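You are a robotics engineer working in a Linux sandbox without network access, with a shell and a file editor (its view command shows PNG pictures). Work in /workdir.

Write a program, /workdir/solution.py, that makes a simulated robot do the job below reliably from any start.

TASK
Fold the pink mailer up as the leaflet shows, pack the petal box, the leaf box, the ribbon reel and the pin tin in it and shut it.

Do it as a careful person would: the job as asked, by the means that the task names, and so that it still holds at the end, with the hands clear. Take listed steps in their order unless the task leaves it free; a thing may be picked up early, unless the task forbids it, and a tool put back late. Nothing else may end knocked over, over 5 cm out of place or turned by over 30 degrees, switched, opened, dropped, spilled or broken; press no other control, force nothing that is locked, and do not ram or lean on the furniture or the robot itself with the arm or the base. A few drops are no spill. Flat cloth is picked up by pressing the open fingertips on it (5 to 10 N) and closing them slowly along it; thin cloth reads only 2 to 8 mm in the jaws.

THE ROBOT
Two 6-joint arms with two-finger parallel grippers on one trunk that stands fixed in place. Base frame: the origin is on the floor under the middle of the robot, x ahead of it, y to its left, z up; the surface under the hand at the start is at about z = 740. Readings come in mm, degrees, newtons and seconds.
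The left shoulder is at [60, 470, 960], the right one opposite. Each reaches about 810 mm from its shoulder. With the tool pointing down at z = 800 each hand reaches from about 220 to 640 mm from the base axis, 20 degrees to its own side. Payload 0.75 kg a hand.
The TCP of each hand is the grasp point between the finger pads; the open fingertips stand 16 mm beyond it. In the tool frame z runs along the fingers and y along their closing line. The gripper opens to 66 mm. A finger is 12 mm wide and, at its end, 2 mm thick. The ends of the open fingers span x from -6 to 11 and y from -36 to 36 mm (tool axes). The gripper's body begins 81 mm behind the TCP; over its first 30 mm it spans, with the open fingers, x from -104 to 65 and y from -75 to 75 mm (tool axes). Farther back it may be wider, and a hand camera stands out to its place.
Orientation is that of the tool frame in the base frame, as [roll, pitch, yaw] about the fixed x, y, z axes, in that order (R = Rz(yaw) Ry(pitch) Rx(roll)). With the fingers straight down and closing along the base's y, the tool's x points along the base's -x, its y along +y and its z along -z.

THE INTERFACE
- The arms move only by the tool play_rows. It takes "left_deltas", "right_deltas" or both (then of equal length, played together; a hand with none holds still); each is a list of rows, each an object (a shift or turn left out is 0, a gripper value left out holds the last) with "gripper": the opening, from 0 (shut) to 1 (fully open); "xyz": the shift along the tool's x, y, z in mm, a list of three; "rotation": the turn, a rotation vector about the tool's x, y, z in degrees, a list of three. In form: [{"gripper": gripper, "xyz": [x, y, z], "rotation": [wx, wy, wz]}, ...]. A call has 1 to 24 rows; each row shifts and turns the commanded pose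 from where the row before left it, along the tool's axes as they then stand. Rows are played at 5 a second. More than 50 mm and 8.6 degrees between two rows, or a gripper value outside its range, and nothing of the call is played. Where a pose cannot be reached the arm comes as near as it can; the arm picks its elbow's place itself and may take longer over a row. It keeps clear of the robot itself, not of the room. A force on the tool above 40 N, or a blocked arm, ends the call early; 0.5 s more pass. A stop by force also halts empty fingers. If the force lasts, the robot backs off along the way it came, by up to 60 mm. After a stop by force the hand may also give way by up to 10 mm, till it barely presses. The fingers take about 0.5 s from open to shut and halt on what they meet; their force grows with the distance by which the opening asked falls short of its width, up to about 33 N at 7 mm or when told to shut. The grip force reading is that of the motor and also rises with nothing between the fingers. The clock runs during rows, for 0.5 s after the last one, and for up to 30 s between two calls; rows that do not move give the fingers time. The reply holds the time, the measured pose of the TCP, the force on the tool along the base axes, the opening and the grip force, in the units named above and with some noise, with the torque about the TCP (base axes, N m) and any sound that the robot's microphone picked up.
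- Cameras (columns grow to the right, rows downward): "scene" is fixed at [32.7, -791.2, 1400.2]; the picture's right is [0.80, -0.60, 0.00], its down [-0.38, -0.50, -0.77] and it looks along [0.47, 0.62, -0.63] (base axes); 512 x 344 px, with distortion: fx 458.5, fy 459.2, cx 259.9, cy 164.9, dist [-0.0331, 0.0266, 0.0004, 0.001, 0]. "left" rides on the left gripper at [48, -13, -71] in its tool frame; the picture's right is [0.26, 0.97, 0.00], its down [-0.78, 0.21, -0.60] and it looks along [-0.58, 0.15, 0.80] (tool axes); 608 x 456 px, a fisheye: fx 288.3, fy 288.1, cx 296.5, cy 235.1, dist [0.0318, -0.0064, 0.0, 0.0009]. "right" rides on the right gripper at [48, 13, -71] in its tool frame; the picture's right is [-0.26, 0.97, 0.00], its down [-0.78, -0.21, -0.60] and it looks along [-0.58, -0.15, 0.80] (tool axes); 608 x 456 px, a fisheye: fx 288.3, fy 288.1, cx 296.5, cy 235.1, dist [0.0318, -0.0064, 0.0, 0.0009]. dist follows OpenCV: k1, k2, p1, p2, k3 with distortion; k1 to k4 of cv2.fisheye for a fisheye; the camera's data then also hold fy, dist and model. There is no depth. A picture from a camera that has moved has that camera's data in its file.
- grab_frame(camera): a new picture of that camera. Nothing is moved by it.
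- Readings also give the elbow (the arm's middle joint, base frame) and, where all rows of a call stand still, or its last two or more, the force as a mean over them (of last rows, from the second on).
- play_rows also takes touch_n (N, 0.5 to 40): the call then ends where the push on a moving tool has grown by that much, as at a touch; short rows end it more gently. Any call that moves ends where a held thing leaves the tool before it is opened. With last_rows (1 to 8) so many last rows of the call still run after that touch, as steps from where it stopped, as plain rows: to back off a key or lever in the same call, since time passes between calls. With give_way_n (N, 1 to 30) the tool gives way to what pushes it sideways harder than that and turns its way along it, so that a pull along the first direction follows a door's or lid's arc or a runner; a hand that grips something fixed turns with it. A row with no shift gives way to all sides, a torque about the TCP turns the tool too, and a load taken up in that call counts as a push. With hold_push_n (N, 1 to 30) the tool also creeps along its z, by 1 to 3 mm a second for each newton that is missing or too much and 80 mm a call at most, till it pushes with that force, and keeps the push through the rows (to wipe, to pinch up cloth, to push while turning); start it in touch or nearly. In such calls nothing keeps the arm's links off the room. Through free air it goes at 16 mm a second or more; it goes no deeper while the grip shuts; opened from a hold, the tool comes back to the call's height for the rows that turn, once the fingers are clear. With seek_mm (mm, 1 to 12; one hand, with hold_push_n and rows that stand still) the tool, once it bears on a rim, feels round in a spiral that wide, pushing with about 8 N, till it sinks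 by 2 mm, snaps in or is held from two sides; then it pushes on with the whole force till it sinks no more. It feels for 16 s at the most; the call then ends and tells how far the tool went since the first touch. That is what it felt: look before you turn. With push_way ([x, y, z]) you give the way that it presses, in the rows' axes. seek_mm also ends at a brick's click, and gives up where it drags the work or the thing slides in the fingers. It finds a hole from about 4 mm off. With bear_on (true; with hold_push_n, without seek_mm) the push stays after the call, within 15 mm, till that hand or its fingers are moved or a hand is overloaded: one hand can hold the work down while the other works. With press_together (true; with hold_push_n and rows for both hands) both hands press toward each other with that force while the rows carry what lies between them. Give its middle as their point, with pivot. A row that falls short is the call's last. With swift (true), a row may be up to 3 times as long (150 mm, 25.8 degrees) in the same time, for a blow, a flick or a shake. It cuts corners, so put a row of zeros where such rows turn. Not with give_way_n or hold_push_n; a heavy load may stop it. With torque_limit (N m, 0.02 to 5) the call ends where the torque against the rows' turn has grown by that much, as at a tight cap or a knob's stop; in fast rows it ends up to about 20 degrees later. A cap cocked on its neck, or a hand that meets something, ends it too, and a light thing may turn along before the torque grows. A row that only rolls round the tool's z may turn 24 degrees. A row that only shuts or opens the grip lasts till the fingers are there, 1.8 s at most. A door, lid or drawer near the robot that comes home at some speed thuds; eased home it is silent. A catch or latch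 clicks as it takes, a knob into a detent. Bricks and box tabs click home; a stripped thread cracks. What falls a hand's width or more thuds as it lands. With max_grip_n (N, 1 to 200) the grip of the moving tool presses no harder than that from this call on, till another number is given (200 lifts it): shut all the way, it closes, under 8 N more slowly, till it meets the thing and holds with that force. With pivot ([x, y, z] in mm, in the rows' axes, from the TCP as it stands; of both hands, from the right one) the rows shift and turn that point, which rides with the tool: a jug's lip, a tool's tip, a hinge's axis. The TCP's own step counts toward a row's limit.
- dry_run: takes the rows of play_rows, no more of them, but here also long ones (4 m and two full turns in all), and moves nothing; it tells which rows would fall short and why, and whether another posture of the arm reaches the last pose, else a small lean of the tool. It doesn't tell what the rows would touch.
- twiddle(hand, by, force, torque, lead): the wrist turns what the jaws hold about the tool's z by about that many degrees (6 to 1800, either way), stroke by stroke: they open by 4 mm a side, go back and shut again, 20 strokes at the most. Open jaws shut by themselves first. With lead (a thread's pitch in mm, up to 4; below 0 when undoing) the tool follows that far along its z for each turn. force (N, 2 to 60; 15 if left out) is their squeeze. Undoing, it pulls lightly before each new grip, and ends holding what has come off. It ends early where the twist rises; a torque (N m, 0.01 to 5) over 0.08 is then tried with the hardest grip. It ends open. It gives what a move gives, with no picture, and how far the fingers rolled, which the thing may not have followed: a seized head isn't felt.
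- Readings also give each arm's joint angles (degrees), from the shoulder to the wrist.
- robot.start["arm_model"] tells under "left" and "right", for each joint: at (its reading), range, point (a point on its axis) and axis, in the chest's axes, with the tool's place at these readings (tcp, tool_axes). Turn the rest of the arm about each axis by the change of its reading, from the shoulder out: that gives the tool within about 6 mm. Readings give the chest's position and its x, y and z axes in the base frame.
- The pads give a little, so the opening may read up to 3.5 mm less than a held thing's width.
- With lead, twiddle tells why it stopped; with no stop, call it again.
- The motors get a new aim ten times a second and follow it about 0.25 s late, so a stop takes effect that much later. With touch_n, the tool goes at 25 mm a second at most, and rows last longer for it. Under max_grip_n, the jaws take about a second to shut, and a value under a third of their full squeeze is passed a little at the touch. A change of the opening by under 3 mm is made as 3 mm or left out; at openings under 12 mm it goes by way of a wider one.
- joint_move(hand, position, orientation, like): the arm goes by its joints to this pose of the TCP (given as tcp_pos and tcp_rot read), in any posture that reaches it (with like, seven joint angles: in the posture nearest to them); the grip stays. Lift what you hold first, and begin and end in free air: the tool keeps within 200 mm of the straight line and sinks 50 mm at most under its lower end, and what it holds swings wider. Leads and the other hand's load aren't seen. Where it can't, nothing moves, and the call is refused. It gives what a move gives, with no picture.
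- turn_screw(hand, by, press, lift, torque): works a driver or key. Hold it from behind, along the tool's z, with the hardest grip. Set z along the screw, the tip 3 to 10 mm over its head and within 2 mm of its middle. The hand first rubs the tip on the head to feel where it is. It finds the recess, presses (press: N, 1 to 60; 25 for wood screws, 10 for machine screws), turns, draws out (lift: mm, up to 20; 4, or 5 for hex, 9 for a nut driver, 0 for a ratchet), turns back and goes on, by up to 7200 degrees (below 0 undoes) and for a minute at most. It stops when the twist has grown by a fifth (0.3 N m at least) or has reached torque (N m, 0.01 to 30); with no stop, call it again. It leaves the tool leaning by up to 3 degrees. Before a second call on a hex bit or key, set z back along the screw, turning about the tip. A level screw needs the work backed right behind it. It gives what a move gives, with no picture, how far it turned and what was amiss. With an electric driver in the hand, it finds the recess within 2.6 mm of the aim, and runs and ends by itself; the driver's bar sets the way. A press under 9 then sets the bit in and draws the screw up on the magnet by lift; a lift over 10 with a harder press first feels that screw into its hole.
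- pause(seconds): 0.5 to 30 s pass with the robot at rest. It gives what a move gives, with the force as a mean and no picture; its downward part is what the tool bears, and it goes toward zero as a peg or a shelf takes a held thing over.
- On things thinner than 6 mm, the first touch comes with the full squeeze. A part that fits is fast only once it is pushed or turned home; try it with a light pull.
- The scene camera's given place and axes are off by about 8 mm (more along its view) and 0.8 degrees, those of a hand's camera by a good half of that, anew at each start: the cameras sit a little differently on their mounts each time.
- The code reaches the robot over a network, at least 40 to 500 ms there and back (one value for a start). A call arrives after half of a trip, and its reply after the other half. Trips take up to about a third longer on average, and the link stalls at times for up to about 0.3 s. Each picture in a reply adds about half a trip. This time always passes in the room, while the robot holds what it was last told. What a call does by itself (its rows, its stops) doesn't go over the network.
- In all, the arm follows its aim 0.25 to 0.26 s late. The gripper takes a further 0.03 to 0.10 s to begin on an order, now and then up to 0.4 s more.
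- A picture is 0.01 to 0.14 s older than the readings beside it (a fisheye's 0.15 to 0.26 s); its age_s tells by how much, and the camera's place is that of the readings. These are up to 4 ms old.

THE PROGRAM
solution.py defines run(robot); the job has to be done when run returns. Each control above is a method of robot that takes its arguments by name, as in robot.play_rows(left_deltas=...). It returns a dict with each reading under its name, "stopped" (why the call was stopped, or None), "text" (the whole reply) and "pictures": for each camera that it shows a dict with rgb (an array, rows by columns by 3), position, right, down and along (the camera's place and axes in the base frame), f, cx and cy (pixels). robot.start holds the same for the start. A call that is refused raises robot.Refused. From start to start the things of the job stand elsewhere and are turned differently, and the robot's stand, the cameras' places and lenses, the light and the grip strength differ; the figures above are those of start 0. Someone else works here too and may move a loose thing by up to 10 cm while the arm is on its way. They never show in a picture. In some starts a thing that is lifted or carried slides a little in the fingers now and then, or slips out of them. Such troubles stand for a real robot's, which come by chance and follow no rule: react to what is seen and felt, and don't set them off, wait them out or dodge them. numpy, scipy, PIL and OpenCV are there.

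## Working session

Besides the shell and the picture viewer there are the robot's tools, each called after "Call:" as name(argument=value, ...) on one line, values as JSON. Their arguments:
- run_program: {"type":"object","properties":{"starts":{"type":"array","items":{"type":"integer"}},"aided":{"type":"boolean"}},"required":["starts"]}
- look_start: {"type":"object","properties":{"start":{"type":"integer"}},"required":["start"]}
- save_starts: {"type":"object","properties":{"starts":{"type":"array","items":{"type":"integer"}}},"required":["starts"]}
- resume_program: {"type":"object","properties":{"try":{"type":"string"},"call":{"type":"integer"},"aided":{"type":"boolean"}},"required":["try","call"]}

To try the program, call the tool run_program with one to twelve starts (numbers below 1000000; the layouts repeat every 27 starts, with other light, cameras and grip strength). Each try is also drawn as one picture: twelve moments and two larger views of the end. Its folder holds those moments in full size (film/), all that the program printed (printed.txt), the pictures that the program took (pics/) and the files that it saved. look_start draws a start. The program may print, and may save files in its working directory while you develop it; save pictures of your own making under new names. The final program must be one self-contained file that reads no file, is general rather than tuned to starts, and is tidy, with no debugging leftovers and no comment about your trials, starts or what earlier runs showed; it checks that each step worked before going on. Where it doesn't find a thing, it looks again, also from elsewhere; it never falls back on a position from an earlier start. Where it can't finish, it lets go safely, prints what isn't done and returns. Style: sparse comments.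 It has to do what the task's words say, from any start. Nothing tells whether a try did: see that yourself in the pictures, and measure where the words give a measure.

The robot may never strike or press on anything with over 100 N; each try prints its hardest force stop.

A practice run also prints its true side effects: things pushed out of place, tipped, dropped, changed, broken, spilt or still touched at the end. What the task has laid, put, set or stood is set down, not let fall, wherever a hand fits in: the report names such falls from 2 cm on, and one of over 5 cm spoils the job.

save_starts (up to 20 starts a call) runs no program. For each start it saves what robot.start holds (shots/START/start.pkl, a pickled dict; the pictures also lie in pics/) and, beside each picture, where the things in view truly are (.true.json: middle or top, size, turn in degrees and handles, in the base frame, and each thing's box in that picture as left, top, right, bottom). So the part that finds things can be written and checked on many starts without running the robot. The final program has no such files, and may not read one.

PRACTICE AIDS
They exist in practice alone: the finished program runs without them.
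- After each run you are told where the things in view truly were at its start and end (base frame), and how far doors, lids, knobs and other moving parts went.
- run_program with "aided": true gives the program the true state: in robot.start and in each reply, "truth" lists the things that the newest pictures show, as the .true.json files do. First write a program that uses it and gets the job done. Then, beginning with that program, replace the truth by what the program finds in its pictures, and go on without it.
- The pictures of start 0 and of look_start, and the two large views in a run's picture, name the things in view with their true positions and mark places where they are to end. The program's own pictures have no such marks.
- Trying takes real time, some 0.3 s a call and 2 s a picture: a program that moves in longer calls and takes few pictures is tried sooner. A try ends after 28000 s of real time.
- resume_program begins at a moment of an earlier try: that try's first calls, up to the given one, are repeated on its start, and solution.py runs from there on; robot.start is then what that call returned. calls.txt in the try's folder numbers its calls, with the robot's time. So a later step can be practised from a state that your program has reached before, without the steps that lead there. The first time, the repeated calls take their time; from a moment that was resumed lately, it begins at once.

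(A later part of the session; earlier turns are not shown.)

```bash
cd /workdir && cat src/j_things.py src/l_lid.py
```

```text
# ---------------------------------------------------------------- handling the things

GRASP_Z, CARRY_Z, GENTLE = 5.0, 34.0, 8
BOX_STATION = vec(365, 0, -90)


def grips(bench, arm, thing):
    """Tool turns with which the arm can take the thing, the most upright and comfortable first."""
    near = [other.points() for other in bench.things if other is not thing and other.base < 1]
    near = np.concatenate(near + [np.zeros((0, 3))])
    obstacles, p = bench.obstacles(arm), thing.middle(GRASP_Z)
    for lean in (0, 10, 20, 30, 40):
        found = []
        for yaw in range(0, 360, 20) if thing.round else thing.place[2] + vec(0, 180):
            for R in (frame(-EZ, x=rot_z(yaw)[:, 0]) @ rot_y(tilt) for tilt in {lean, -lean}):
                comfort = ease(arm, [(p + EZ * z, R) for z in (0, 45, 90)])
                if comfort < 0:
                    continue
                q = arm.joints_for(p, R)
                room = bench.room(arm, q, OPEN, obstacles)[[0, 4]].min() + 7
                room = min(room, gaps((p, R), OPEN, near)[0], hand_points((p, R), OPEN)[:len(CASING_POINTS), 2].min() - TABLE - 25)
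                if room > 0:
                    found.append((min(comfort, 15) + 2 * min(room, 12) - abs(q[5] + 90) / 20, R))
        if found:
            return max(found, key=lambda f: f[0])[1]
    return None


def hover(bench, arm, thing, R):
    """Comes down over the thing in stages, looking at each. Gives the tool's turn, or None if the thing has gone."""
    body = bench.body
    for height in (90, 30, 30, 30):
        place = thing.place
        if height > 50:
            bench.travel(arm, thing.middle(GRASP_Z + height), R, OPEN)
        else:
            body.move(arm, thing.middle(GRASP_Z + height), R, free=True, rest=1)
            body.settle(arm)
        if not sight(bench, thing, [body.picture(arm.hand)], 130):
            return None
        turn = 0 if thing.round else wrap(thing.place[2] - place[2], 180)
        moved = norm((thing.place - place)[:2])
        if moved > 25 or abs(turn) > 15:
            return None
        R = rot_z(turn) @ R
        if height < 50 and moved < 8:
            return R
    return None


def holds(arm, thing):
    return -6 < arm.width - thing.width < 4


def pick(bench, thing):
    """Takes the thing up, a little above the table. Gives the arm that holds it."""
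    body = bench.body
    for attempt in range(8):
        if attempt in (3, 6) or thing.place is None:
            search(bench, thing)
        for arm in sorted(bench.arms, key=lambda arm: -arm.side * thing.place[1]):
            bench.park(bench.other(arm))
            R = grips(bench, arm, thing)
            if R is not None:
                break
        R = None if R is None else hover(bench, arm, thing, R)
        if R is None:
            continue
        p = thing.middle(GRASP_Z)
        body.move(arm, p + EZ * 20, R, speed=60, free=True)
        body.settle(arm)
        body.move(arm, p, speed=40)
        body.stay(arm, 5, grip=0, max_grip_n=GENTLE)
        if holds(arm, thing):
            body.move(arm, p + EZ * (CARRY_Z - GRASP_Z), speed=50)
            if holds(arm, thing):
                return arm
        bench.let_go(arm, OPEN, EZ * 60)
    raise Failed(f'the {thing.name} could not be picked up')


def low_way(arm, p, R):
    """Poses straight across to p, the wrist turning the way that its joints allow."""
    goal, start = arm.joints_for(p, R), arm.target()[0]
    if goal is None:
        raise Failed(f'the {arm.hand} arm cannot reach {np.round(p)}')
    return [(start + (p - start) * t, arm.pose_at(arm.aim + (goal - arm.aim) * t)[1]) for t in np.linspace(0, 1, 9)[1:]]


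def set_down(bench, arm, thing, p, opening):
    """Lowers the thing till it stands, with the fingertips at p, and lets go. Tells whether it was still held."""
    body = bench.body
    body.move(arm, p + EZ * 9, speed=50, free=True)
    body.settle(arm)
    held = holds(arm, thing)
    if held:
        body.move(arm, p - EZ, speed=20, push=-2 * EZ, rest=1)
    body.stay(arm, 4, grip=min(OPEN, thing.width + opening), max_grip_n=200)
    body.stay(arm, 1, push=NO_PUSH)
    body.move(arm, vec(*p[:2], TABLE + 75), speed=50)
    return held


def work_area(bench):
    """The cells of the table that the mailer and the low hands will pass over."""
    station = flat_station(bench)
    mask = np.any([footprint(Mailer(*place)) for place in slide(bench.mailer.place, station)], 0)
    for place in (station, BOX_STATION):
        mask |= np.linalg.norm(GRID - place[:2], axis=-1) < 210
    for place, x, ys in ((station, 60, (0, 310)), (BOX_STATION, 260, (-45, 45))):
        local = (GRID - place[:2]) @ rot_z(place[2])[:2, :2]
        mask |= (np.abs(local[..., 0]) < x) & (local[..., 1] > ys[0]) & (local[..., 1] < ys[1])
    return mask


def out_of_the_way(bench, thing, area):
    arm = bench.left if thing.place[1] > 0 else bench.right
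    upright = ease(arm, [(thing.middle(z), DOWN) for z in (GRASP_Z, 95)]) > 0
    return upright and np.linalg.norm(GRID[area] - thing.place[:2], axis=1).min() > thing.length / 2 + 25


def put_aside(bench, thing, area):
    arm = pick(bench, thing)
    start, R = arm.target()
    free = (cv2.erode(bench.table.open, disc(7), borderValue=0) > 0) & (cv2.dilate(area.astype(np.uint8), disc(7.5)) == 0)
    free &= GRID[..., 1] * arm.side > 0
    for other in bench.things:
        free &= other is thing or np.linalg.norm(GRID - other.place[:2], axis=-1) > 100
    places = sorted(GRID[free], key=lambda p: norm(p - start[:2]) + 0.5 * norm(p - (340, 380 * arm.side)))
    for p, turn in ((vec(*place, TABLE + GRASP_Z), turn) for place in places for turn in (0, 35, -35)):
        if all(ease(arm, [(p + EZ * z, tool) for z in (0, 90)]) > 8 for tool in (DOWN, rot_z(turn) @ R)):
            bench.body.play({arm: arm.line(low_way(arm, vec(*p[:2], start[2]), rot_z(turn) @ R), 80)}, free=True)
            break
    else:
        p, turn = vec(*start[:2], TABLE + GRASP_Z), 0
    if set_down(bench, arm, thing, p, 20):
        thing.place = vec(*p[:2], thing.place[2] + turn)
    else:
        search(bench, thing)


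def clear_table(bench):
    area = work_area(bench)
    bench.work_through(*((f'put the {thing.name} aside', partial(out_of_the_way, bench, thing, area), partial(put_aside, bench, thing, area))
                         for thing in sorted(bench.things, key=lambda thing: -abs(thing.place[1]))))


def packed(bench, thing):
    if thing.place is None or thing.base < 1:
        return False
    x, y, _ = bench.mailer.local(thing.corners(thing.place)).T
    return np.abs(x).max() < 69 and y.min() > -48 and y.max() < 55


def put_in(bench, thing, below):
    """Stands a box on the mailer's floor, on the side that it comes from, or a round thing on a box."""
    body, mailer = bench.body, bench.mailer
    arm = pick(bench, thing)
    x = mailer.local(below.middle())[0] if below else -arm.side * (47 - 0.75 * thing.width / 2)
    base = CARD + (below.height if below else 0)
    R, over = frame(-EZ, x=mailer.R[:, 1]), CARD + WALL_H + 7 + GRASP_Z
    body.play({arm: arm.line(low_way(arm, mailer.at(-arm.side * 215, 3, CARRY_Z), R), 90)}, free=True)
    if holds(arm, thing):
        body.play({arm: arm.line([(mailer.at(u, 3, z), R) for u, z in ((-arm.side * 175, CARRY_Z), (-arm.side * 145, over))], 70)}, free=True)
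        body.play({arm: arm.line([(mailer.at(x, 3, over), R)], 70)}, free=True)
        body.settle(arm, within=2)
    if holds(arm, thing):
        set_down(bench, arm, thing, mailer.at(x, 3, base + GRASP_Z), 7)
    body.move(arm, arm.target()[0] + EZ * 45, grip=OPEN, rest=2, max_grip_n=200)
    thing.place, thing.base = vec(*mailer.at(x, 3)[:2], 0), base
    seen = sight(bench, thing, [body.picture(arm.hand)], 50)
    bench.expect(shift=3, turn=2)
    bench.look(arm)
    if not seen:
        thing.base = 0.0
        search(bench, thing)


def pack(bench):
    petals, leaves, reel, tin = bench.things
    bench.work_through(*((f'pack the {thing.name}', partial(packed, bench, thing), partial(put_in, bench, thing, below))
                         for thing, below in ((petals, None), (leaves, None), (reel, petals), (tin, leaves))))


# ---------------------------------------------------------------- the lid

LID_HINGE, FLAP_HINGE = HALF_W + WALL_H, HALF_W + WALL_H + LID_L


def astride(mailer, arm, a, b):
    """The pose with one fingertip at a and the other at b, the wrist leaning to the arm's side."""
    y, side = unit(a - b), -arm.side * mailer.R[:, 0]
    up = np.cross(side, y)
    z = -(up * np.sign(up[2]) * cos(25) + side * sin(25))
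    x = np.cross(y, z)
    return (a + b) / 2, frame(z, x=x * np.sign(x @ side))


def swing_lid(bench, arm, angle, push=None):
    crease, (p, R), start = Crease(bench.mailer, 'lid', 0), arm.target(), bench.mailer.state['lid']
    turns = [rot(crease.axis * t) for t in np.linspace(0, angle - start, 7)[1:]]
    bench.body.play({arm: arm.line([(crease.origin + turn @ (p - crease.origin), turn @ R) for turn in turns], 30, push=push)}, rest=2)
    bench.expect({'lid': (angle, 4), 'back': (None, 1.5), 'flap': (None, 3)})


def take_lid(bench, arm):
    """Pinches the lid from the side, over its flat wing, and stands it upright."""
    body, s = bench.body, -arm.side
    R, p = bench.mailer.frames()['lid']
    p, R = R @ vec(52 * s, LID_HINGE + 38, 0) + p, frame(-R @ vec(s * cos(25), sin(25), 0), x=-R[:, 1])
    bench.park(bench.other(arm))
    bench.approach(arm, (p, R), -R[:, 2] * 90, -R[:, 2] * 80, 50)
    body.move(arm, p, speed=50)
    body.stay(arm, 4, grip=0)
    if arm.width < 0.8:
        raise Failed('the lid was missed')
    swing_lid(bench, arm, 8, -6 * EZ)
    bench.holder = arm


def open_fork(bench, arm):
    """Lets go of the lid and its folded wing, leaving the finger behind the lid where it is."""
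    p, R = arm.target()
    inward = bench.mailer.frames()['lid'][0][:, 2]
    bench.body.stay(arm, 2, push=NO_PUSH)
    bench.body.play({arm: arm.follow([((p + inward * 26, R), OPEN, NO_PUSH)], 30)})
    bench.let_go(arm, OPEN, back=55)
    bench.expect({arm.hand + ' wing': (102, 12)})


def pinch_wing(bench, arm):
    """Folds a wing flat on the lid with one finger while the other stays behind the lid, and keeps hold of both."""
    body, mailer, name = bench.body, bench.mailer, arm.hand + ' wing'
    crease, start = Crease(mailer, name, LID_HINGE + 62), mailer.state[name] - 30
    upward = mailer.frames()['lid'][0][:, 1]
    R = frame(-crease.out * cos(22) - upward * sin(22), x=upward)

    def station(t):
        p = crease.at(t, 32, 2.5)
        width = max(0, (p - crease.origin) @ crease.up + 4)
        return (p - crease.up * width / 2, R), width, crease.ray(t + 90) * np.interp(t, (0, 90, 130, 165), (1, 3.5, 3, 0))

    pose, width, _ = station(start)
    bench.approach(arm, pose, -R[:, 2] * 45, -R[:, 2] * 20, width, 2)
    body.play({arm: arm.follow([station(t) for t in np.linspace(start, 165, 17)], 40)}, rest=2)
    body.stay(arm, 4, grip=0)
    bench.expect({name: (172, 0.5)})
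    if not 3.8 < arm.width < 10:
        open_fork(bench, arm)
        bench.expect({name: (50, 40)})
        bench.look(arm, name, 'lid', focus=(0, 40))
        return False
    body.stay(arm, 3, push=-6 * EZ)
    return True


def take_over_lid(bench, arm):
    """Has this hand hold the lid by its folded wing, and the other hand let go."""
    other, state = bench.other(arm), bench.mailer.state
    if not bench.holder and state[other.hand + ' wing'] < 35:
        take_lid(bench, other)
        bench.look(arm, 'lid', focus=(0, 40))
    if bench.holder is not arm and pinch_wing(bench, arm):
        if bench.holder:
            bench.let_go(other, 40, back=90)
        bench.holder = arm
        bench.expect({'lid': (None, 3), other.hand + ' wing': (None, 3)})
        bench.look(other, 'lid', focus=(0, 40))


def fold_far_wing(bench, arm):
    take_over_lid(bench, bench.other(arm))
    if bench.holder is bench.other(arm) and pinch_wing(bench, arm):
        bench.body.pause(3)
        open_fork(bench, arm)
        swing_lid(bench, bench.holder, 25)
        bench.look(arm, 'lid', arm.hand + ' wing', focus=(0, 20))


def fold_flap(bench, arm):
    take_over_lid(bench, bench.other(arm))
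    if bench.holder is not bench.other(arm):
        return
    if bench.mailer.state['lid'] < 18:
        swing_lid(bench, bench.holder, 25)
        bench.look(arm, 'lid', focus=(0, 20))
    body, crease, start = bench.body, Crease(bench.mailer, 'flap', 0), bench.mailer.state['flap'] - 30
    R = astride(bench.mailer, arm, crease.at(107, 34, 1.4), crease.at(180, 34, -1.4))[1]
    inward = R[:, 1] * np.sign(R[:, 1] @ crease.up)

    def station(t, force):
        width = np.interp(t, (60, 107), (56, 50))
        return (crease.at(t, 34, 1.4) - inward * width / 2, R), width, crease.ray(t + 90) * force

    bench.approach(arm, station(start, 0)[0], -R[:, 2] * 45, -R[:, 2] * 20, 56)
    body.play({arm: arm.follow([station(t, np.interp(t, (0, 90), (1, 5))) for t in np.linspace(start, 118, 9)], 40)}, rest=2)
    body.play({arm: arm.follow([station(t, 0) for t in (90, 70, 50, 35)], 40)})
    body.move(arm, arm.target()[0] - R[:, 2] * 45)
    bench.expect({'flap': (61, 25), 'lid': (None, 4)})
    bench.look(arm, 'flap', focus=(0, 20))


def backstop(mailer, arm, gap=0):
    """The shut fingertips behind the back wall, the hand low at the side, clear of the lid."""
    s = -arm.side
    R = frame(-mailer.R @ vec(s * sin(52) * cos(24), sin(24), cos(52) * cos(24)), y=mailer.R[:, 1])
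    return mailer.at(27 * s, HALF_W + 4.5 + gap, 36), R if R[2, 0] < 0 else R * (-1, -1, 1)


def straddle(mailer, arm, lid, flap):
    """The pose and opening with one fingertip on the flap and the other on the lid, when these stand at such angles."""
    crease = Crease(mailer, 'lid', 12 * arm.side)
    R, p = mailer.frames(lid=lid, flap=flap)['flap']
    front = R @ vec(12 * arm.side, FLAP_HINGE + 34, -1.6) + p
    way, normal = crease.ray(np.clip(lid + flap / 2 - 90, 0, 26) - 90), crease.ray(lid - 90)
    width = np.clip((crease.at(lid, 0, 1.6) - front) @ normal / (way @ normal), 44 if lid < 35 else 20, OPEN)
    return astride(mailer, arm, front, front + way * width), float(width)


def closing_path(mailer):
    lid, flap = mailer.state['lid'], mailer.state['flap']
    path = ((20, 72), (32, 90), (42, 108), (50, 114), (57, 114), (63, 114), (67, 113), (70, 110))
    return [(lid, flap)] + [(max(a, min(lid, 55)), b) for a, b in path if b > flap]


def closing_ease(mailer, arm, other):
    return min(ease(other, [backstop(mailer, other, gap) for gap in (15, 0)], 0),
               ease(arm, [straddle(mailer, arm, *angles)[0] for angles in closing_path(mailer)]) + 8)


def tuck(bench):
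    """Steers the flap behind the front wall with two fingertips while the other hand backs the mailer."""
    body, mailer = bench.body, bench.mailer
    if bench.holder:
        other = bench.holder
        bench.park(bench.other(other))
        open_fork(bench, other)
        bench.expect({'lid': (8, 8), 'flap': (None, 4)}, 12, 6)
        bench.look(other, 'lid', focus=(0, 20))
    arm = max(bench.arms, key=lambda arm: closing_ease(mailer, arm, bench.other(arm)))
    other = bench.other(arm)
    bench.park(arm)
    p, R = backstop(mailer, other)
    bench.approach(other, (p, R), mailer.R[:, 1] * 14 - R[:, 2] * 30, mailer.R[:, 1] * 12, 0)
    body.move(other, p, speed=25)
    bench.expect({'lid': (None, 3), 'flap': (None, 3)})
    bench.look(arm, 'lid', 'flap', focus=(0, 10))
    body.move(other, *backstop(mailer, other), speed=25)
    path, crease = closing_path(mailer), Crease(mailer, 'lid', 12 * arm.side)
    pose, width = straddle(mailer, arm, *path[0])
    bench.approach(arm, pose, EZ * 40, EZ * 12, width)
    for angles in path:
        body.play({arm: arm.follow([(*straddle(mailer, arm, *angles), arm.push)], 30)}, rest=1)
        body.insist(arm, other)
    p, R = arm.target()
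    radius = norm(crease.plane(p + R[:, 1] * np.sign(R[:, 1] @ mailer.R[:, 1]) * arm.grip / 2))
    for lid, tilt in ((75, 22), (80, 15), (86, 5), (92, 0)):
        rear = crease.at(lid, radius, 1.8)
        pose = astride(mailer, arm, rear + crease.ray(tilt + 90) * 60, rear)
        body.play({arm: arm.follow([(pose, 60, -4 * EZ)], 25), other: other.stay(2, push=NO_PUSH)}, rest=1)
    body.stay(arm, 4, push=-12 * EZ)
    body.pause(10)
    bench.let_go(arm, 60, EZ * 50)
    bench.expect({'lid': (85, 20), 'flap': (88, 12), 'back': (91, 1)}, 10, 5)
    bench.let_go(other, 0, mailer.R[:, 1] * 10 - other.target()[1][:, 2] * 40)
    bench.park(other)
    bench.look(arm, 'lid', views=LOW_VIEWS + VIEWS)


def press_lid(bench, arm):
    R, p = bench.mailer.frames()['lid']
    p, R = R @ vec(0, FLAP_HINGE - 15, -1.4) + p, bench.mailer.R @ leaning((-15 * arm.side, 0), (arm.side, 0))
    bench.park(bench.other(arm))
    bench.press(arm, p, R, 4)
    bench.body.move(arm, vec(*p[:2], TABLE + WALL_H - 1), speed=20, push=-12 * EZ)
    bench.body.pause(10)
    bench.let_go(arm, 0, EZ * 50)
    bench.expect({'lid': (88, 8)})
    bench.look(arm, 'lid', views=LOW_VIEWS + VIEWS)


def shut_lid(bench):
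    state, left, right = bench.mailer.state, bench.left, bench.right
    wings = 'lid', 'left wing', 'right wing'
    bench.work_through(
        ('fold the right wing', lambda: state['right wing'] > 92 or state['lid'] > 70, partial(take_over_lid, bench, right), *wings),
        ('fold the left wing', lambda: state['left wing'] > 92 or state['lid'] > 70, partial(fold_far_wing, bench, left), *wings),
        ('fold the flap', lambda: state['flap'] > 45, partial(fold_flap, bench, left), 'lid', 'flap'),
        ('tuck in the flap', lambda: state['lid'] > 74, partial(tuck, bench), 'lid', 'flap'),
        ('press the lid shut', lambda: state['lid'] > 87.5, partial(press_lid, bench, left), 'lid'))
```

Call:
run_program(starts=[3,6,23,13], aided=true)

```text
start 3: the program ran to its end; ended at 754 s after 355 calls; force stops 0; side effects: none; picture: runs/055_start3/film.png
truly, at the start (base frame, mm): pink mailer middle [263.0, -42.0, 741.0], turned -91.0 degrees; petal box middle [358.0, 287.0, 749.0], turned -114.0 degrees; pink mailer inside top [267.0, -42.0, 743.0], turned -91.0 degrees; leaf box middle [390.0, -350.0, 748.0], turned -153.0 degrees; ribbon reel middle [308.0, 387.0, 749.0], turned -100.0 degrees; pin tin middle [467.0, -262.0, 748.0], turned -42.0 degrees; pink mailer right lid wing middle [422.0, -142.0, 741.0], turned to 0.0 degrees (shut 90.0, open 0.0); pink mailer right back ear middle [340.0, -153.0, 741.0], turned to 0.0 degrees (shut 90.0, open 0.0); pink mailer right inner wall middle [259.0, -216.0, 741.0], turned to 0.0 degrees (shut 90.0, open 0.0); pink mailer right wall top middle [260.0, -187.0, 741.0], turned to 0.0 degrees (shut 90.0, open 0.0); pink mailer right outer wall middle [260.0, -157.0, 741.0], turned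 to -0.0 degrees (shut 90.0, open 0.0); pink mailer lid middle [423.0, -46.0, 741.0], turned to -0.0 degrees (shut 90.0, open 0.0); pink mailer tuck flap middle [499.0, -47.0, 741.0], turned to -0.0 degrees (shut 90.0, open 0.0); pink mailer left inner wall middle [267.0, 132.0, 741.0], turned to 0.0 degrees (shut 90.0, open 0.0); pink mailer left wall top middle [266.0, 103.0, 741.0], turned to 0.0 degrees (shut 90.0, open 0.0); pink mailer back wall middle [344.0, -44.0, 741.0], turned to -0.0 degrees (shut 90.0, open 0.0)
truly, at the end (base frame, mm): pink mailer middle [364.0, 6.0, 741.0], turned -91.0 degrees; petal box middle [396.0, 332.0, 749.0], turned -114.0 degrees; pink mailer inside top [368.0, 6.0, 743.0], turned -91.0 degrees; leaf box middle [390.0, -350.0, 748.0], turned -153.0 degrees; ribbon reel middle [308.0, 387.0, 749.0], turned -100.0 degrees; pin tin middle [481.0, -303.0, 748.0], turned -42.0 degrees; pink mailer left wall top middle [364.0, 91.0, 795.0], turned to 80.1 degrees (shut 90.0, open 0.0); pink mailer right wall top middle [363.0, -80.0, 795.0], turned to 82.6 degrees (shut 90.0, open 0.0); pink mailer right lid wing middle [462.0, -91.0, 826.0], turned to 1.1 degrees (shut 90.0, open 0.0); pink mailer left lid wing middle [464.0, 101.0, 826.0], turned to 1.1 degrees (shut 90.0, open 0.0); pink mailer left outer wall middle [364.0, 94.0, 768.0], turned to 89.5 degrees (shut 90.0, open 0.0); pink mailer right outer wall middle [363.0, -83.0, 768.0], turned to 89.5 degrees (shut 90.0, open 0.0); pink mailer right front ear middle [332.0, -79.0, 767.0], turned to 89.5 degrees (shut 90.0, open 0.0); pink mailer left inner wall middle [364.0, 87.0, 770.0], turned to 99.0 degrees (shut 90.0, open 0.0); pink mailer right inner wall middle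 [363.0, -76.0, 769.0], turned to 96.6 degrees (shut 90.0, open 0.0); pink mailer left back ear middle [396.0, 91.0, 767.0], turned to 89.5 degrees (shut 90.0, open 0.0)
truly, parts that move: pink mailer right lid wing turns from 90 (shut) to 0 (open) degrees: 0 at the start, 0 to 10.5 on the way, 1.1 at the end; pink mailer right back ear turns from 90 (shut) to 0 (open) degrees: 0 at the start, -36.9 to 172 on the way, 89.5 at the end; pink mailer right inner wall turns from 90 (shut) to 0 (open) degrees: 0 at the start, 0 to 109.6 on the way, 96.6 at the end; pink mailer right wall top turns from 90 (shut) to 0 (open) degrees: 0 at the start, 0 to 98.8 on the way, 82.6 at the end; pink mailer right outer wall turns from 90 (shut) to 0 (open) degrees: -0 at the start, -0 to 90.8 on the way, 89.5 at the end; pink mailer lid turns from 90 (shut) to 0 (open) degrees: -0 at the start, -103.2 to 12.3 on the way, -54.1 at the end; pink mailer tuck flap turns from 90 (shut) to 0 (open) degrees: -0 at the start, -0.8 to 32.8 on the way, 7.2 at the end; pink mailer left inner wall turns from 90 (shut) to 0 (open) degrees: 0 at the start, 0 to 110.7 on the way, 99 at the end
 335,49 -164 (+1.7 -3.8 +0.1 z1 t0) T=12
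[145] 269s raise the front wall
   [159] 305s pry l [0.82] M 337,44 -163 (+2.4 -3.8 -0.2 z1 t0) F=12 T=13
[159] 305s raise the front wall
   [181] 360s raise_front l [0.79] M 338,44 -164 (+3.1 -4.0 -0.5 z1 t0) F=89 T=13 Lfe=-26 Rfe=-8(-26)~
[181] 360s raise the back wall
   [209] 434s raise_back r [0.72] M 338,43 -164 (+2.6 -2.9 -0.6 z0 t0) F=91 B=87 L=-52 T=8 Lfe=-27 Lbe=-25(-37)~ Lw=2 Rfe=-8(-26?)~ Rbe=-37~ Rw=2
[209] 434s fold in the right back ear
   [222] 461s steady r [0.78] M 361,-1 -91 (+2.2 -3.8 -0.0 z1 t0) F=89 B=86 L=-53 T=7 Lfe=-27(-18)~ Lbe=-30(-35) Lw=2 Rfe=-27 Rbe=-31(-37?) Rw=2
   [236] 496s fold_ear r [0.75] M 361,-1 -92 (+2.8 -3.9 -0.5 z1 t0) F=89 B=79 L=-53 T=7 Lfe=-27(-19)~ Lbe=-30(-35) Lw=2 Rfe=-27 Rbe=102 Rw=2
[236] 496s fold in the right front ear
   [246] 526s fold_ear r [0.69] M 359,-1 -93 (+3.3 -3.5 -0.5 z1 t0) F=89 B=79 L=-53 T=7 Lfe=-27(-21)~ Lbe=-30(-34) Lw=2 Rfe=103 Rbe=102
[246] 526s bring the back wall upright
   [259] 546s trim_back r [0.74] M 359,-1 -92 (+2.4 -3.1 -0.4 z1 t0) F=89 B=88 L=-53 T=7 Lfe=-27(-21)~ Lbe=-30(-34) Lw=2 Rfe=102 Rbe=91
[259] 546s lock the right wall
     [274] {'heard': 'click, click'}
   [280] 590s seat r [0.7] M 364,3 -91 (+2.8 -3.2 -0.8 z1 t0) F=89 B=88 L=-53 T=7 Lfe=-27(-19)~ Lbe=-30(-33) Lw=2 Rfe=90 Rbe=90 Ro=89 Rt=81 Ri=98
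[287] 602s fold in the left back ear
   [297] 622s steady l [0.62] M 363,1 -91 (+2.9 -3.6 -0.5 z0 t0) F=90 B=88 L=-53 T=7 Lfe=-21 Lbe=-31 Rfe=90 Rbe=90 Ro=90 Rt=81 Ri=98
   [311] 656s fold_ear l [0.62] M 363,1 -91 (+2.2 -3.6 -0.7 z0 t0) F=90 B=88 L=-54 T=7 Lfe=-21 Lbe=102 Rfe=90 Rbe=90 Ro=90 Rt=81 Ri=98
[311] 656s fold in the left front ear
   [321] 686s fold_ear l [0.6] M 362,1 -90 (+1.8 -3.6 -0.0 z0 t0) F=89 B=88 L=-54 T=7 Lfe=102 Lbe=102 Rfe=90 Rbe=90 Ro=90 Rt=81 Ri=98
[321] 686s lock the left wall
     [335] {'heard': 'click, click'}
   [341] 728s seat l [0.51] M 366,1 -91 (+2.6 -2.5 +0.2 z0 t0) F=89 B=88 L=-54 T=7 Lfe=90 Lbe=90 Lo=74(90?) Lt=81 Li=98 Rfe=90 Rbe=90 Ro=90 Rt=81 Ri=98
   [343] 730s seat l [0.53] M 366,2 -91 (+2.9 -2.5 +0.2 z0 t0) F=89 B=89 L=-54 T=7 Lfe=98(90)~ Lbe=98(90?)~ Lo=74(90?) Lt=51(80)~ Li=55(99?)~ Rfe=90 Rbe=90 Ro=90 Rt=81 Ri=98
[343] 730s lock the left wall
FAIL TypeError("can't multiply sequence by non-int of type 'numpy.bool'") run:2324 build_sides:1985 work_through:1307 _attempt_:2301 attempt:1286 roll:1943
[355] 754s real 1065s cpu 11 M364,6,741 -91 t0 Lfe=90 Lo=90 Lt=80 Li=99 Rfe=90 Ro=90 Rt=83 Ri=97

start 6: the program ran to its end; ended at 1385 s after 652 calls; force stops 0; side effects: none; picture: runs/055_start6/film.png
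truly, at the start (base frame, mm): pink mailer middle [375.0, 146.0, 741.0], turned -94.0 degrees; petal box middle [492.0, 360.0, 749.0], turned -52.0 degrees; pink mailer inside top [379.0, 146.0, 743.0], turned -94.0 degrees; leaf box middle [373.0, -172.0, 748.0], turned -88.0 degrees; ribbon reel middle [671.0, 315.0, 749.0], turned 136.0 degrees; pin tin middle [545.0, -89.0, 748.0], turned 61.0 degrees; pink mailer right inner wall middle [363.0, -27.0, 741.0], turned to 0.0 degrees (shut 90.0, open 0.0); pink mailer left inner wall middle [388.0, 320.0, 741.0], turned to 0.0 degrees (shut 90.0, open 0.0); pink mailer right wall top middle [365.0, 2.0, 741.0], turned to 0.0 degrees (shut 90.0, open 0.0); pink mailer left wall top middle [386.0, 291.0, 741.0], turned to 0.0 degrees (shut 90.0, open 0.0); pink mailer right outer wall middle [367.0, 32.0, 741.0], turned to -0.0 degrees (shut 90.0, open 0.0); pink mailer left back ear middle [463.0, 249.0, 741.0], turned to 0.0 degrees (shut 90.0, open 0.0); pink mailer left outer wall middle [384.0, 261.0, 741.0], turned to -0.0 degrees (shut 90.0, open 0.0); pink mailer right front ear middle [288.0, 44.0, 741.0], turned to -0.0 degrees (shut 90.0, open 0.0); pink mailer right back ear middle [447.0, 32.0, 741.0], turned to 0.0 degrees (shut 90.0, open 0.0); pink mailer left lid wing middle [543.0, 231.0, 741.0], turned to 0.0 degrees (shut 90.0, open 0.0)
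truly, at the end (base frame, mm): pink mailer middle [351.0, 9.0, 741.0], turned -103.0 degrees; pink mailer inside top [355.0, 8.0, 743.0], turned -103.0 degrees; pink mailer left wall top middle [370.0, 92.0, 795.0], turned to 82.1 degrees (shut 90.0, open 0.0); pink mailer right wall top middle [332.0, -74.0, 795.0], turned to 82.9 degrees (shut 90.0, open 0.0); pink mailer left outer wall middle [371.0, 95.0, 768.0], turned to 89.5 degrees (shut 90.0, open 0.0); pink mailer right outer wall middle [331.0, -77.0, 768.0], turned to 89.5 degrees (shut 90.0, open 0.0); pink mailer left inner wall middle [369.0, 88.0, 769.0], turned to 97.0 degrees (shut 90.0, open 0.0); pink mailer right inner wall middle [332.0, -70.0, 769.0], turned to 96.3 degrees (shut 90.0, open 0.0); pink mailer right lid wing middle [335.0, -62.0, 773.0], turned to 103.2 degrees (shut 90.0, open 0.0); pink mailer front wall middle [297.0, 21.0, 768.0], turned to 89.4 degrees (shut 90.0, open 0.0); pink mailer tuck flap middle [300.0, 20.0, 767.0], turned to 88.0 degrees (shut 90.0, open 0.0); pink mailer lid middle [351.0, 9.0, 792.0], turned to 91.5 degrees (shut 90.0, open 0.0); pink mailer back wall middle [403.0, -3.0, 768.0], turned to 91.0 degrees (shut 90.0, open 0.0)
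truly, parts that move: pink mailer right inner wall turns from 90 (shut) to 0 (open) degrees: 0 at the start, 0 to 110.7 on the way, 96.3 at the end; pink mailer left inner wall turns from 90 (shut) to 0 (open) degrees: 0 at the start, 0 to 106.7 on the way, 97 at the end; pink mailer right wall top turns from 90 (shut) to 0 (open) degrees: 0 at the start, 0 to 95.9 on the way, 82.9 at the end; pink mailer left wall top turns from 90 (shut) to 0 (open) degrees: 0 at the start, 0 to 99 on the way, 82.1 at the end; pink mailer right outer wall turns from 90 (shut) to 0 (open) degrees: -0 at the start, -0 to 90.9 on the way, 89.5 at the end; pink mailer left back ear turns from 90 (shut) to 0 (open) degrees: 0 at the start, -40.5 to 172 on the way, 89.5 at the end; pink mailer left outer wall turns from 90 (shut) to 0 (open) degrees: -0 at the start, -0 to 90.9 on the way, 89.5 at the end; pink mailer right front ear turns from 90 (shut) to 0 (open) degrees: -0 at the start, -34 to 172 on the way, 89.5 at the end
ng
   [486] 1014s take_over_lid r [0.6] M 368,5 -92 (+4.6 -4.5 -1.2 z0 t0) F=90 B=91 L=9 T=3 Lfe=90 Lbe=90 Lo=90 Lt=81 Li=98 Rfe=90 Rbe=90 Ro=90 Rt=81 Ri=98 Rw=-3
   [499] 1042s take_over_lid l [0.59] M 366,7 -93 (+4.1 -4.3 +0.1 z1 t0) F=90 B=91 L=12 T=3 Lfe=90 Lbe=90 Lo=90 Lt=81 Li=98 Lw=-2 Rfe=90 Rbe=90 Ro=90 Rt=81 Ri=98 Rw=172
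[499] 1042s fold the left wing
   [517] 1083s fold_far_wing l [0.35, 0.35, 0.48] M 366,6 -93 (+3.6 -4.5 -1.0 z0 t0) F=90 B=91 L=25 T=4 Lfe=90 Lbe=90 Lo=90 Lt=81 Li=98 Lw=102 Rfe=90 Rbe=90 Ro=90 Rt=81 Ri=98 Rw=172
[517] 1083s fold the flap
   [526] 1102s fold_flap l [0.68] M 371,4 -96 (+2.8 -4.7 -0.0 z0 t0) F=90 B=91 L=26 T=62 Lfe=90 Lbe=90 Lo=90 Lt=81 Li=98 Lw=102 Rfe=90 Rbe=90 Ro=90 Rt=81 Ri=98 Rw=172
[526] 1102s tuck in the flap
   [535] 1120s tuck r [0.63] M 366,9 -101 (+3.9 -4.5 -1.1 z0 t0) F=90 B=91 L=6 T=61 Lfe=90 Lbe=90 Lo=90 Lt=81 Li=98 Lw=101 Rfe=90 Rbe=90 Ro=90 Rt=81 Ri=98 Rw=103
   [545] 1139s tuck l [0.58, 0.6] M 365,9 -101 (+3.1 -5.2 -0.8 z0 t0) F=90 B=92 L=6 T=61 Lfe=90 Lbe=90 Lo=90 Lt=81 Li=98 Lw=101 Rfe=90 Rbe=90 Ro=90 Rt=81 Ri=98 Rw=104
   [589] 1215s tuck l [0.73] M 353,9 -104 (+4.0 -5.6 -0.8 z0 t0) F=90 B=91 L=86(92) T=84(88) Lfe=90 Lbe=90 Lo=90 Lt=81 Li=98 Lw=101 Rfe=90 Rbe=90 Ro=90 Rt=81 Ri=98 Rw=104
[589] 1215s press the lid shut
   [601] 1248s press_lid l [0.71] M 353,8 -104 (+4.1 -5.8 -0.8 z0 t0) F=90 B=92 L=86(92) T=84(88) Lfe=90 Lbe=90 Lo=90 Lt=81 Li=98 Lw=101 Rfe=90 Rbe=90 Ro=90 Rt=81 Ri=98 Rw=104
[601] 1248s press the lid shut
   [613] 1280s press_lid l [0.71] M 353,7 -104 (+3.5 -5.5 -0.7 z0 t0) F=90 B=91 L=86(92) T=84(88) Lfe=90 Lbe=90 Lo=90 Lt=81 Li=98 Lw=101 Rfe=90 Rbe=90 Ro=90 Rt=81 Ri=98 Rw=104
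[613] 1280s press the lid shut
   [626] 1313s press_lid l [0.71] M 354,7 -104 (+4.0 -5.4 -0.7 z0 t0) F=90 B=92 L=86(92) T=84(88) Lfe=90 Lbe=90 Lo=90 Lt=81 Li=98 Lw=101 Rfe=90 Rbe=90 Ro=90 Rt=81 Ri=98 Rw=104
[626] 1313s press the lid shut
   [637] 1345s press_lid l [0.72] M 354,6 -104 (+4.1 -5.3 -0.7 z0 t0) F=90 B=92 L=86(92) T=84(88) Lfe=90 Lbe=90 Lo=90 Lt=81 Li=98 Lw=101 Rfe=90 Rbe=90 Ro=90 Rt=81 Ri=98 Rw=104
[637] 1345s press the lid shut
   [648] 1376s press_lid l [0.71] M 355,3 -103 (+3.5 -5.7 -0.5 z0 t0) F=90 B=91 L=87(92) T=84(88) Lfe=90 Lbe=90 Lo=90 Lt=81 Li=98 Lw=101 Rfe=90 Rbe=90 Ro=90 Rt=81 Ri=98 Rw=104
FAIL Failed('could not press the lid shut') run:2324 shut_lid:2194 work_through:1305
[652] 1385s real 1848s cpu 17 M351,9,741 -103 t0 Lfe=90 Lo=90 Lt=82 Li=97 Lw=102 Rbe=90 Ro=90 Rt=83 Ri=96 Rw=103

start 23: the program ran to its end; ended at 539 s after 268 calls; force stops 0; side effects: none; picture: runs/055_start23/film.png
truly, at the start (base frame, mm): pink mailer middle [425.0, -104.0, 741.0], turned -122.0 degrees; petal box middle [317.0, 144.0, 749.0], turned -165.0 degrees; pink mailer inside top [428.0, -106.0, 743.0], turned -122.0 degrees; leaf box middle [551.0, -435.0, 748.0], turned -26.0 degrees; ribbon reel middle [492.0, 142.0, 749.0], turned -11.0 degrees; pin tin middle [402.0, -341.0, 748.0], turned 92.0 degrees; pink mailer right inner wall middle [333.0, -253.0, 741.0], turned to 0.0 degrees (shut 90.0, open 0.0); pink mailer left front ear middle [414.0, 30.0, 741.0], turned to -0.0 degrees (shut 90.0, open 0.0); pink mailer front wall middle [356.0, -62.0, 741.0], turned to 0.0 degrees (shut 90.0, open 0.0); pink mailer right wall top middle [349.0, -228.0, 741.0], turned to 0.0 degrees (shut 90.0, open 0.0); pink mailer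 right outer wall middle [364.0, -202.0, 741.0], turned to -0.0 degrees (shut 90.0, open 0.0); pink mailer right back ear middle [436.0, -239.0, 741.0], turned to 0.0 degrees (shut 90.0, open 0.0); pink mailer left outer wall middle [485.0, -6.0, 741.0], turned to -0.0 degrees (shut 90.0, open 0.0); pink mailer left wall top middle [500.0, 19.0, 741.0], turned to 0.0 degrees (shut 90.0, open 0.0); pink mailer right front ear middle [300.0, -155.0, 741.0], turned to -0.0 degrees (shut 90.0, open 0.0); pink mailer left inner wall middle [516.0, 44.0, 741.0], turned to 0.0 degrees (shut 90.0, open 0.0)
truly, at the end (base frame, mm): pink mailer middle [365.0, 2.0, 741.0], turned -89.0 degrees; petal box middle [323.0, 335.0, 749.0], turned -165.0 degrees; pink mailer inside top [369.0, 2.0, 743.0], turned -89.0 degrees; leaf box middle [551.0, -435.0, 748.0], turned -26.0 degrees; ribbon reel middle [485.0, 315.0, 749.0], turned -11.0 degrees; pin tin middle [402.0, -341.0, 748.0], turned 92.0 degrees; pink mailer left inner wall middle [362.0, 176.0, 743.0], turned to 0.2 degrees (shut 90.0, open 0.0); pink mailer left wall top middle [363.0, 147.0, 742.0], turned to 0.4 degrees (shut 90.0, open 0.0); pink mailer left front ear middle [301.0, 108.0, 767.0], turned to -18.8 degrees (shut 90.0, open 0.0); pink mailer right wall top middle [366.0, -83.0, 795.0], turned to 81.0 degrees (shut 90.0, open 0.0); pink mailer right lid wing middle [467.0, -93.0, 826.0], turned to -0.3 degrees (shut 90.0, open 0.0); pink mailer left lid wing middle [464.0, 100.0, 826.0], turned to -0.4 degrees (shut 90.0, open 0.0); pink mailer left outer wall middle [363.0, 117.0, 742.0], turned to 0.9 degrees (shut 90.0, open 0.0); pink mailer right outer wall middle [367.0, -87.0, 768.0], turned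 to 89.5 degrees (shut 90.0, open 0.0); pink mailer right front ear middle [335.0, -84.0, 767.0], turned to 89.5 degrees (shut 90.0, open 0.0); pink mailer left back ear middle [426.0, 110.0, 766.0], turned to -18.9 degrees (shut 90.0, open 0.0)
truly, parts that move: pink mailer right inner wall turns from 90 (shut) to 0 (open) degrees: 0 at the start, 0 to 105.6 on the way, 98.1 at the end; pink mailer left front ear turns from 90 (shut) to 0 (open) degrees: -0 at the start, -40.4 to -0 on the way, -18.8 at the end; pink mailer front wall turns from 90 (shut) to 0 (open) degrees: 0 at the start, -0.1 to 149.7 on the way, 89.4 at the end; pink mailer right wall top turns from 90 (shut) to 0 (open) degrees: 0 at the start, 0 to 93.5 on the way, 81 at the end; pink mailer right outer wall turns from 90 (shut) to 0 (open) degrees: -0 at the start, -0 to 90.9 on the way, 89.5 at the end; pink mailer right back ear turns from 90 (shut) to 0 (open) degrees: 0 at the start, -21.2 to 171.2 on the way, 89.5 at the end; pink mailer left outer wall turns from 90 (shut) to 0 (open) degrees: -0 at the start, -0 to 1.9 on the way, 0.9 at the end; pink mailer left wall top turns from 90 (shut) to 0 (open) degrees: 0 at the start, 0 to 0.4 on the way, 0.4 at the end
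 err [ 1.  -4.3  0. ] z749 t0
   [45] survey pin tin True [ 396.3 -343.     0. ] err [-5.7 -2.   0. ] z748 t0
M 423,-109 -123 (-1.9 -4.7 -0.5 z0 t0) edge 250.0 ends [805. 855. 695. 675. 695. 695. 725. 855. 855. 855. 855.] offsets [ 1.4  0.   0.  -1.8 -2.1 -0.5] [-1.3 -0.3 -0.3  1.9  2.7  1. ]
[45] 67s put the petal box aside
   [49] hover petal box True [319.7 142.2  13.9] err [ 2.7 -1.8 -1.1] z749 t0
   [51] hover petal box True [319.7 141.5  13.9] err [ 2.7 -2.5 -1.1] z749 t0
[65] 104s put the ribbon reel aside
   [68] hover ribbon reel True [493.8 136.    0. ] err [ 1.8 -6.   0. ] z749 t0
   [71] hover ribbon reel True [494.5 136.    0. ] err [ 2.5 -6.   0. ] z749 t0
[83] 132s turn the blank
   [103] 173s drag l [0.83] M 378,38 -162 (+0.6 -3.4 -0.7 z1 t0)
[103] 173s lift the flap
   [117] 205s pry r [0.8] M 388,48 -164 (+0.3 -2.5 -1.1 z1 t0) T=11
[117] 205s raise the front wall
   [134] 246s pry l [0.85] M 390,42 -163 (-0.6 -4.1 -1.1 z1 t0) F=5 T=10
[134] 246s raise the front wall
   [157] 300s raise_front l [0.79] M 392,42 -164 (+0.4 -4.9 -1.2 z1 t0) F=88 T=11 Lfe=-20 Rfe=-8(-20)~
[157] 300s raise the back wall
   [186] 371s raise_back r [0.7] M 393,44 -165 (+0.9 -3.1 -0.5 z0 t0) F=89 B=84 L=-50 T=8 Lfe=-20 Lbe=-25(-21)~ Rfe=-8(-20?)~ Rbe=-25(-21)~
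[186] 371s fold in the right back ear
   [200] 397s steady r [0.71] M 366,-0 -90 (+0.6 -2.4 -1.2 z1 t0) F=89 B=81 L=-51 T=7 Lfe=-20~ Lbe=-20 Rfe=-20 Rbe=-21
   [214] 430s fold_ear r [0.58] M 365,-1 -91 (+0.1 -1.8 -0.9 z1 t0) F=88 B=74 L=-52 T=7 Lfe=-20~ Lbe=-20 Rfe=-20 Rbe=101
[214] 430s fold in the right front ear
   [223] 458s fold_ear r [0.66] M 364,-2 -92 (+0.7 -2.3 -1.3 z1 t0) F=88 B=74 L=-52 T=7 Lfe=-20~ Lbe=-20 Rfe=102 Rbe=101
[223] 458s bring the back wall upright
   [233] 474s trim_back r [0.67] M 363,-3 -93 (+0.1 -1.5 -0.8 z1 t0) F=88 B=85 L=-52 T=7 Lfe=-20~ Lbe=-20 Rfe=102 Rbe=90
[233] 474s lock the right wall
     [248] {'heard': 'click, click'}
   [254] 513s seat r [0.52] M 365,1 -91 (+0.0 -1.7 -0.8 z1 t0) F=88 B=86 L=-51 T=6 Lfe=-20~ Lbe=-20 Rfe=90 Rbe=90 Ro=72(90) Rt=81 Ri=98
   [256] 515s seat r [0.48] M 365,1 -91 (+0.5 -1.6 -0.7 z1 t0) F=88 B=87 L=-51 T=6 Lfe=-20~ Lbe=-20 Rfe=98(90)~ Rbe=98(90?)~ Ro=73(90) Rt=53(81)~ Ri=57(98?)~
[256] 515s lock the right wall
FAIL TypeError("can't multiply sequence by non-int of type 'numpy.bool'") run:2324 build_sides:1985 work_through:1307 _attempt_:2301 attempt:1286 roll:1943
[268] 539s real 701s cpu 9 M365,2,741 -89 t0 Lfe=-19 Lbe=-19 Rfe=90 Ro=90 Rt=81

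start 13: the program ran to its end; ended at 715 s after 338 calls; force stops 0; side effects: none; picture: runs/055_start13/film.png
truly, at the start (base frame, mm): pink mailer middle [370.0, 78.0, 741.0], turned -111.0 degrees; petal box middle [589.0, 370.0, 749.0], turned 176.0 degrees; pink mailer inside top [374.0, 76.0, 743.0], turned -111.0 degrees; leaf box middle [332.0, -266.0, 748.0], turned -24.0 degrees; ribbon reel middle [586.0, 291.0, 749.0], turned -143.0 degrees; pin tin middle [564.0, -151.0, 748.0], turned -133.0 degrees; pink mailer right wall top middle [318.0, -57.0, 741.0], turned to 0.0 degrees (shut 90.0, open 0.0); pink mailer right inner wall middle [308.0, -85.0, 741.0], turned to 0.0 degrees (shut 90.0, open 0.0); pink mailer right outer wall middle [329.0, -29.0, 741.0], turned to -0.0 degrees (shut 90.0, open 0.0); pink mailer right back ear middle [405.0, -52.0, 741.0], turned to 0.0 degrees (shut 90.0, open 0.0); pink mailer right front ear middle [257.0, 5.0, 741.0], turned to -0.0 degrees (shut 90.0, open 0.0); pink mailer right lid wing middle [486.0, -70.0, 741.0], turned to 0.0 degrees (shut 90.0, open 0.0); pink mailer back wall middle [446.0, 49.0, 741.0], turned to -0.0 degrees (shut 90.0, open 0.0); pink mailer left inner wall middle [433.0, 240.0, 741.0], turned to 0.0 degrees (shut 90.0, open 0.0); pink mailer left wall top middle [422.0, 213.0, 741.0], turned to 0.0 degrees (shut 90.0, open 0.0); pink mailer front wall middle [295.0, 107.0, 741.0], turned to 0.0 degrees (shut 90.0, open 0.0)
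truly, at the end (base frame, mm): pink mailer middle [363.0, 3.0, 741.0], turned -91.0 degrees; petal box middle [589.0, 370.0, 749.0], turned 176.0 degrees; pink mailer inside top [367.0, 3.0, 743.0], turned -91.0 degrees; leaf box middle [332.0, -325.0, 748.0], turned -24.0 degrees; ribbon reel middle [586.0, 291.0, 749.0], turned -143.0 degrees; pin tin middle [569.0, -271.0, 748.0], turned -133.0 degrees; pink mailer left wall top middle [365.0, 124.0, 787.0], turned to 50.3 degrees (shut 90.0, open 0.0); pink mailer left inner wall middle [364.0, 97.0, 794.0], turned to 68.4 degrees (shut 90.0, open 0.0); pink mailer right wall top middle [362.0, -82.0, 795.0], turned to 85.2 degrees (shut 90.0, open 0.0); pink mailer right lid wing middle [461.0, -94.0, 826.0], turned to -0.4 degrees (shut 90.0, open 0.0); pink mailer left outer wall middle [365.0, 108.0, 762.0], turned to 51.8 degrees (shut 90.0, open 0.0); pink mailer right outer wall middle [362.0, -85.0, 768.0], turned to 89.5 degrees (shut 90.0, open 0.0); pink mailer left lid wing middle [464.0, 98.0, 826.0], turned to -0.5 degrees (shut 90.0, open 0.0); pink mailer right front ear middle [331.0, -81.0, 767.0], turned to 89.6 degrees (shut 90.0, open 0.0); pink mailer left front ear middle [334.0, 89.0, 767.0], turned to 89.1 degrees (shut 90.0, open 0.0); pink mailer right inner wall middle [362.0, -78.0, 769.0], turned to 94.0 degrees (shut 90.0, open 0.0)
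truly, parts that move: pink mailer right wall top turns from 90 (shut) to 0 (open) degrees: 0 at the start, 0 to 92.7 on the way, 85.2 at the end; pink mailer right inner wall turns from 90 (shut) to 0 (open) degrees: 0 at the start, 0 to 108.4 on the way, 94 at the end; pink mailer right outer wall turns from 90 (shut) to 0 (open) degrees: -0 at the start, -0 to 90.9 on the way, 89.5 at the end; pink mailer right back ear turns from 90 (shut) to 0 (open) degrees: 0 at the start, -21.1 to 171.4 on the way, 89.6 at the end; pink mailer right front ear turns from 90 (shut) to 0 (open) degrees: -0 at the start, -42.7 to 172 on the way, 89.6 at the end; pink mailer right lid wing turns from 90 (shut) to 0 (open) degrees: 0 at the start, -0.5 to 0.2 on the way, -0.4 at the end; pink mailer back wall turns from 90 (shut) to 0 (open) degrees: -0 at the start, -0 to 151.1 on the way, 88.4 at the end; pink mailer left inner wall turns from 90 (shut) to 0 (open) degrees: 0 at the start, 0 to 118.7 on the way, 68.4 at the end
t0) F=12 T=11
[148] 275s raise the front wall
   [170] 330s raise_front l [0.83] M 400,49 -161 (+3.6 -5.9 -0.1 z1 t0) F=88 T=11 Lfe=-21 Rfe=-8(-22)~
[170] 330s raise the back wall
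   [197] 402s raise_back r [0.7] M 400,48 -161 (+2.7 -3.7 -0.2 z0 t0) F=90 B=83 L=-50 T=8 Lfe=-22 Lbe=-25(-21)~ Rfe=-8(-22?)~ Rbe=-25(-21)~
[197] 402s fold in the right back ear
   [209] 427s steady r [0.66] M 363,1 -90 (+2.6 -4.9 -0.4 z1 t0) F=90 B=82 L=-51 T=9 Lfe=-22~ Lbe=-22 Rfe=-21 Rbe=-20
   [219] 457s fold_ear r [0.65] M 362,1 -91 (+3.4 -4.8 -0.8 z1 t0) F=90 B=75 L=-52 T=8 Lfe=-22~ Lbe=-22 Rfe=-22 Rbe=101
[219] 457s fold in the right front ear
   [228] 486s fold_ear r [0.53] M 361,0 -92 (+3.0 -5.8 +0.0 z1 t0) F=89 B=76 L=-52 T=8 Lfe=-22~ Lbe=-22 Rfe=102 Rbe=101
[228] 486s bring the back wall upright
   [238] 504s trim_back r [0.59] M 360,0 -92 (+3.3 -4.7 -0.4 z1 t0) F=89 B=85 L=-52 T=8 Lfe=-22~ Lbe=-22 Rfe=101 Rbe=89
[238] 504s lock the right wall
     [250] {'stopped': 'stopped in row 4 (right hand): the held thing left the tool; the commanded pose is now the measured one', 'stopped in row 4 (right hand)': 'the held thing left the tool; the commanded pos
     [254] {'heard': 'click, click'}
   [260] 546s seat r [0.6] M 363,0 -91 (+1.8 -4.7 -0.4 z1 t0) F=90 B=87 L=-52 T=8 Lfe=-22(-18)~ Lbe=-21 Rfe=90 Rbe=90 Ro=89 Rt=81 Ri=98 Rw=-2
[267] 559s fold in the left back ear
   [278] 579s steady l [0.62] M 363,-2 -91 (+3.1 -5.6 -0.8 z0 t0) F=90 B=88 L=-52 T=8 Lfe=-18 Lbe=-20 Rfe=90 Rbe=90 Ro=90 Rt=81 Ri=98 Rw=-2
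   [291] 612s fold_ear l [0.6] M 365,-2 -92 (+3.5 -5.2 -0.5 z0 t0) F=90 B=88 L=-52 T=8 Lfe=-18 Lbe=102 Rfe=90 Rbe=90 Ro=90 Rt=81 Ri=98 Rw=-2
[291] 612s fold in the left front ear
   [301] 642s fold_ear l [0.64] M 364,-2 -91 (+3.3 -5.1 -0.4 z0 t0) F=90 B=88 L=-52 T=8 Lfe=102 Lbe=102 Rfe=90 Rbe=90 Ro=90 Rt=81 Ri=98 Rw=-2
[301] 642s lock the left wall
   [324] 688s seat l [0.51] M 368,-4 -91 (+3.3 -4.2 -0.6 z0 t0) F=90 B=88 L=-52 T=8 Lfe=90 Lbe=90 Lo=52 Lt=81(50) Li=98(68) Rfe=90 Rbe=90 Ro=90 Rt=81(86) Ri=98(94) Rw=-2
   [326] 689s seat l [0.6] M 369,-4 -91 (+4.1 -3.8 -0.5 z0 t0) F=90 B=88 L=-52 T=8 Lfe=98(89?)~ Lbe=98(89?)~ Lo=51 Lt=32(50)~ Li=76(68)~ Rfe=90 Rbe=90 Ro=90 Rt=81(86) Ri=98(94) Rw=-2
[326] 689s lock the left wall
FAIL TypeError("can't multiply sequence by non-int of type 'numpy.bool'") run:2324 build_sides:1985 work_through:1307 _attempt_:2301 attempt:1286 roll:1943
[338] 715s real 1011s cpu 10 M363,3,741 -91 t0 Lfe=89 Lo=52 Lt=50 Li=68 Rfe=90 Ro=90 Rt=85 Ri=94
```

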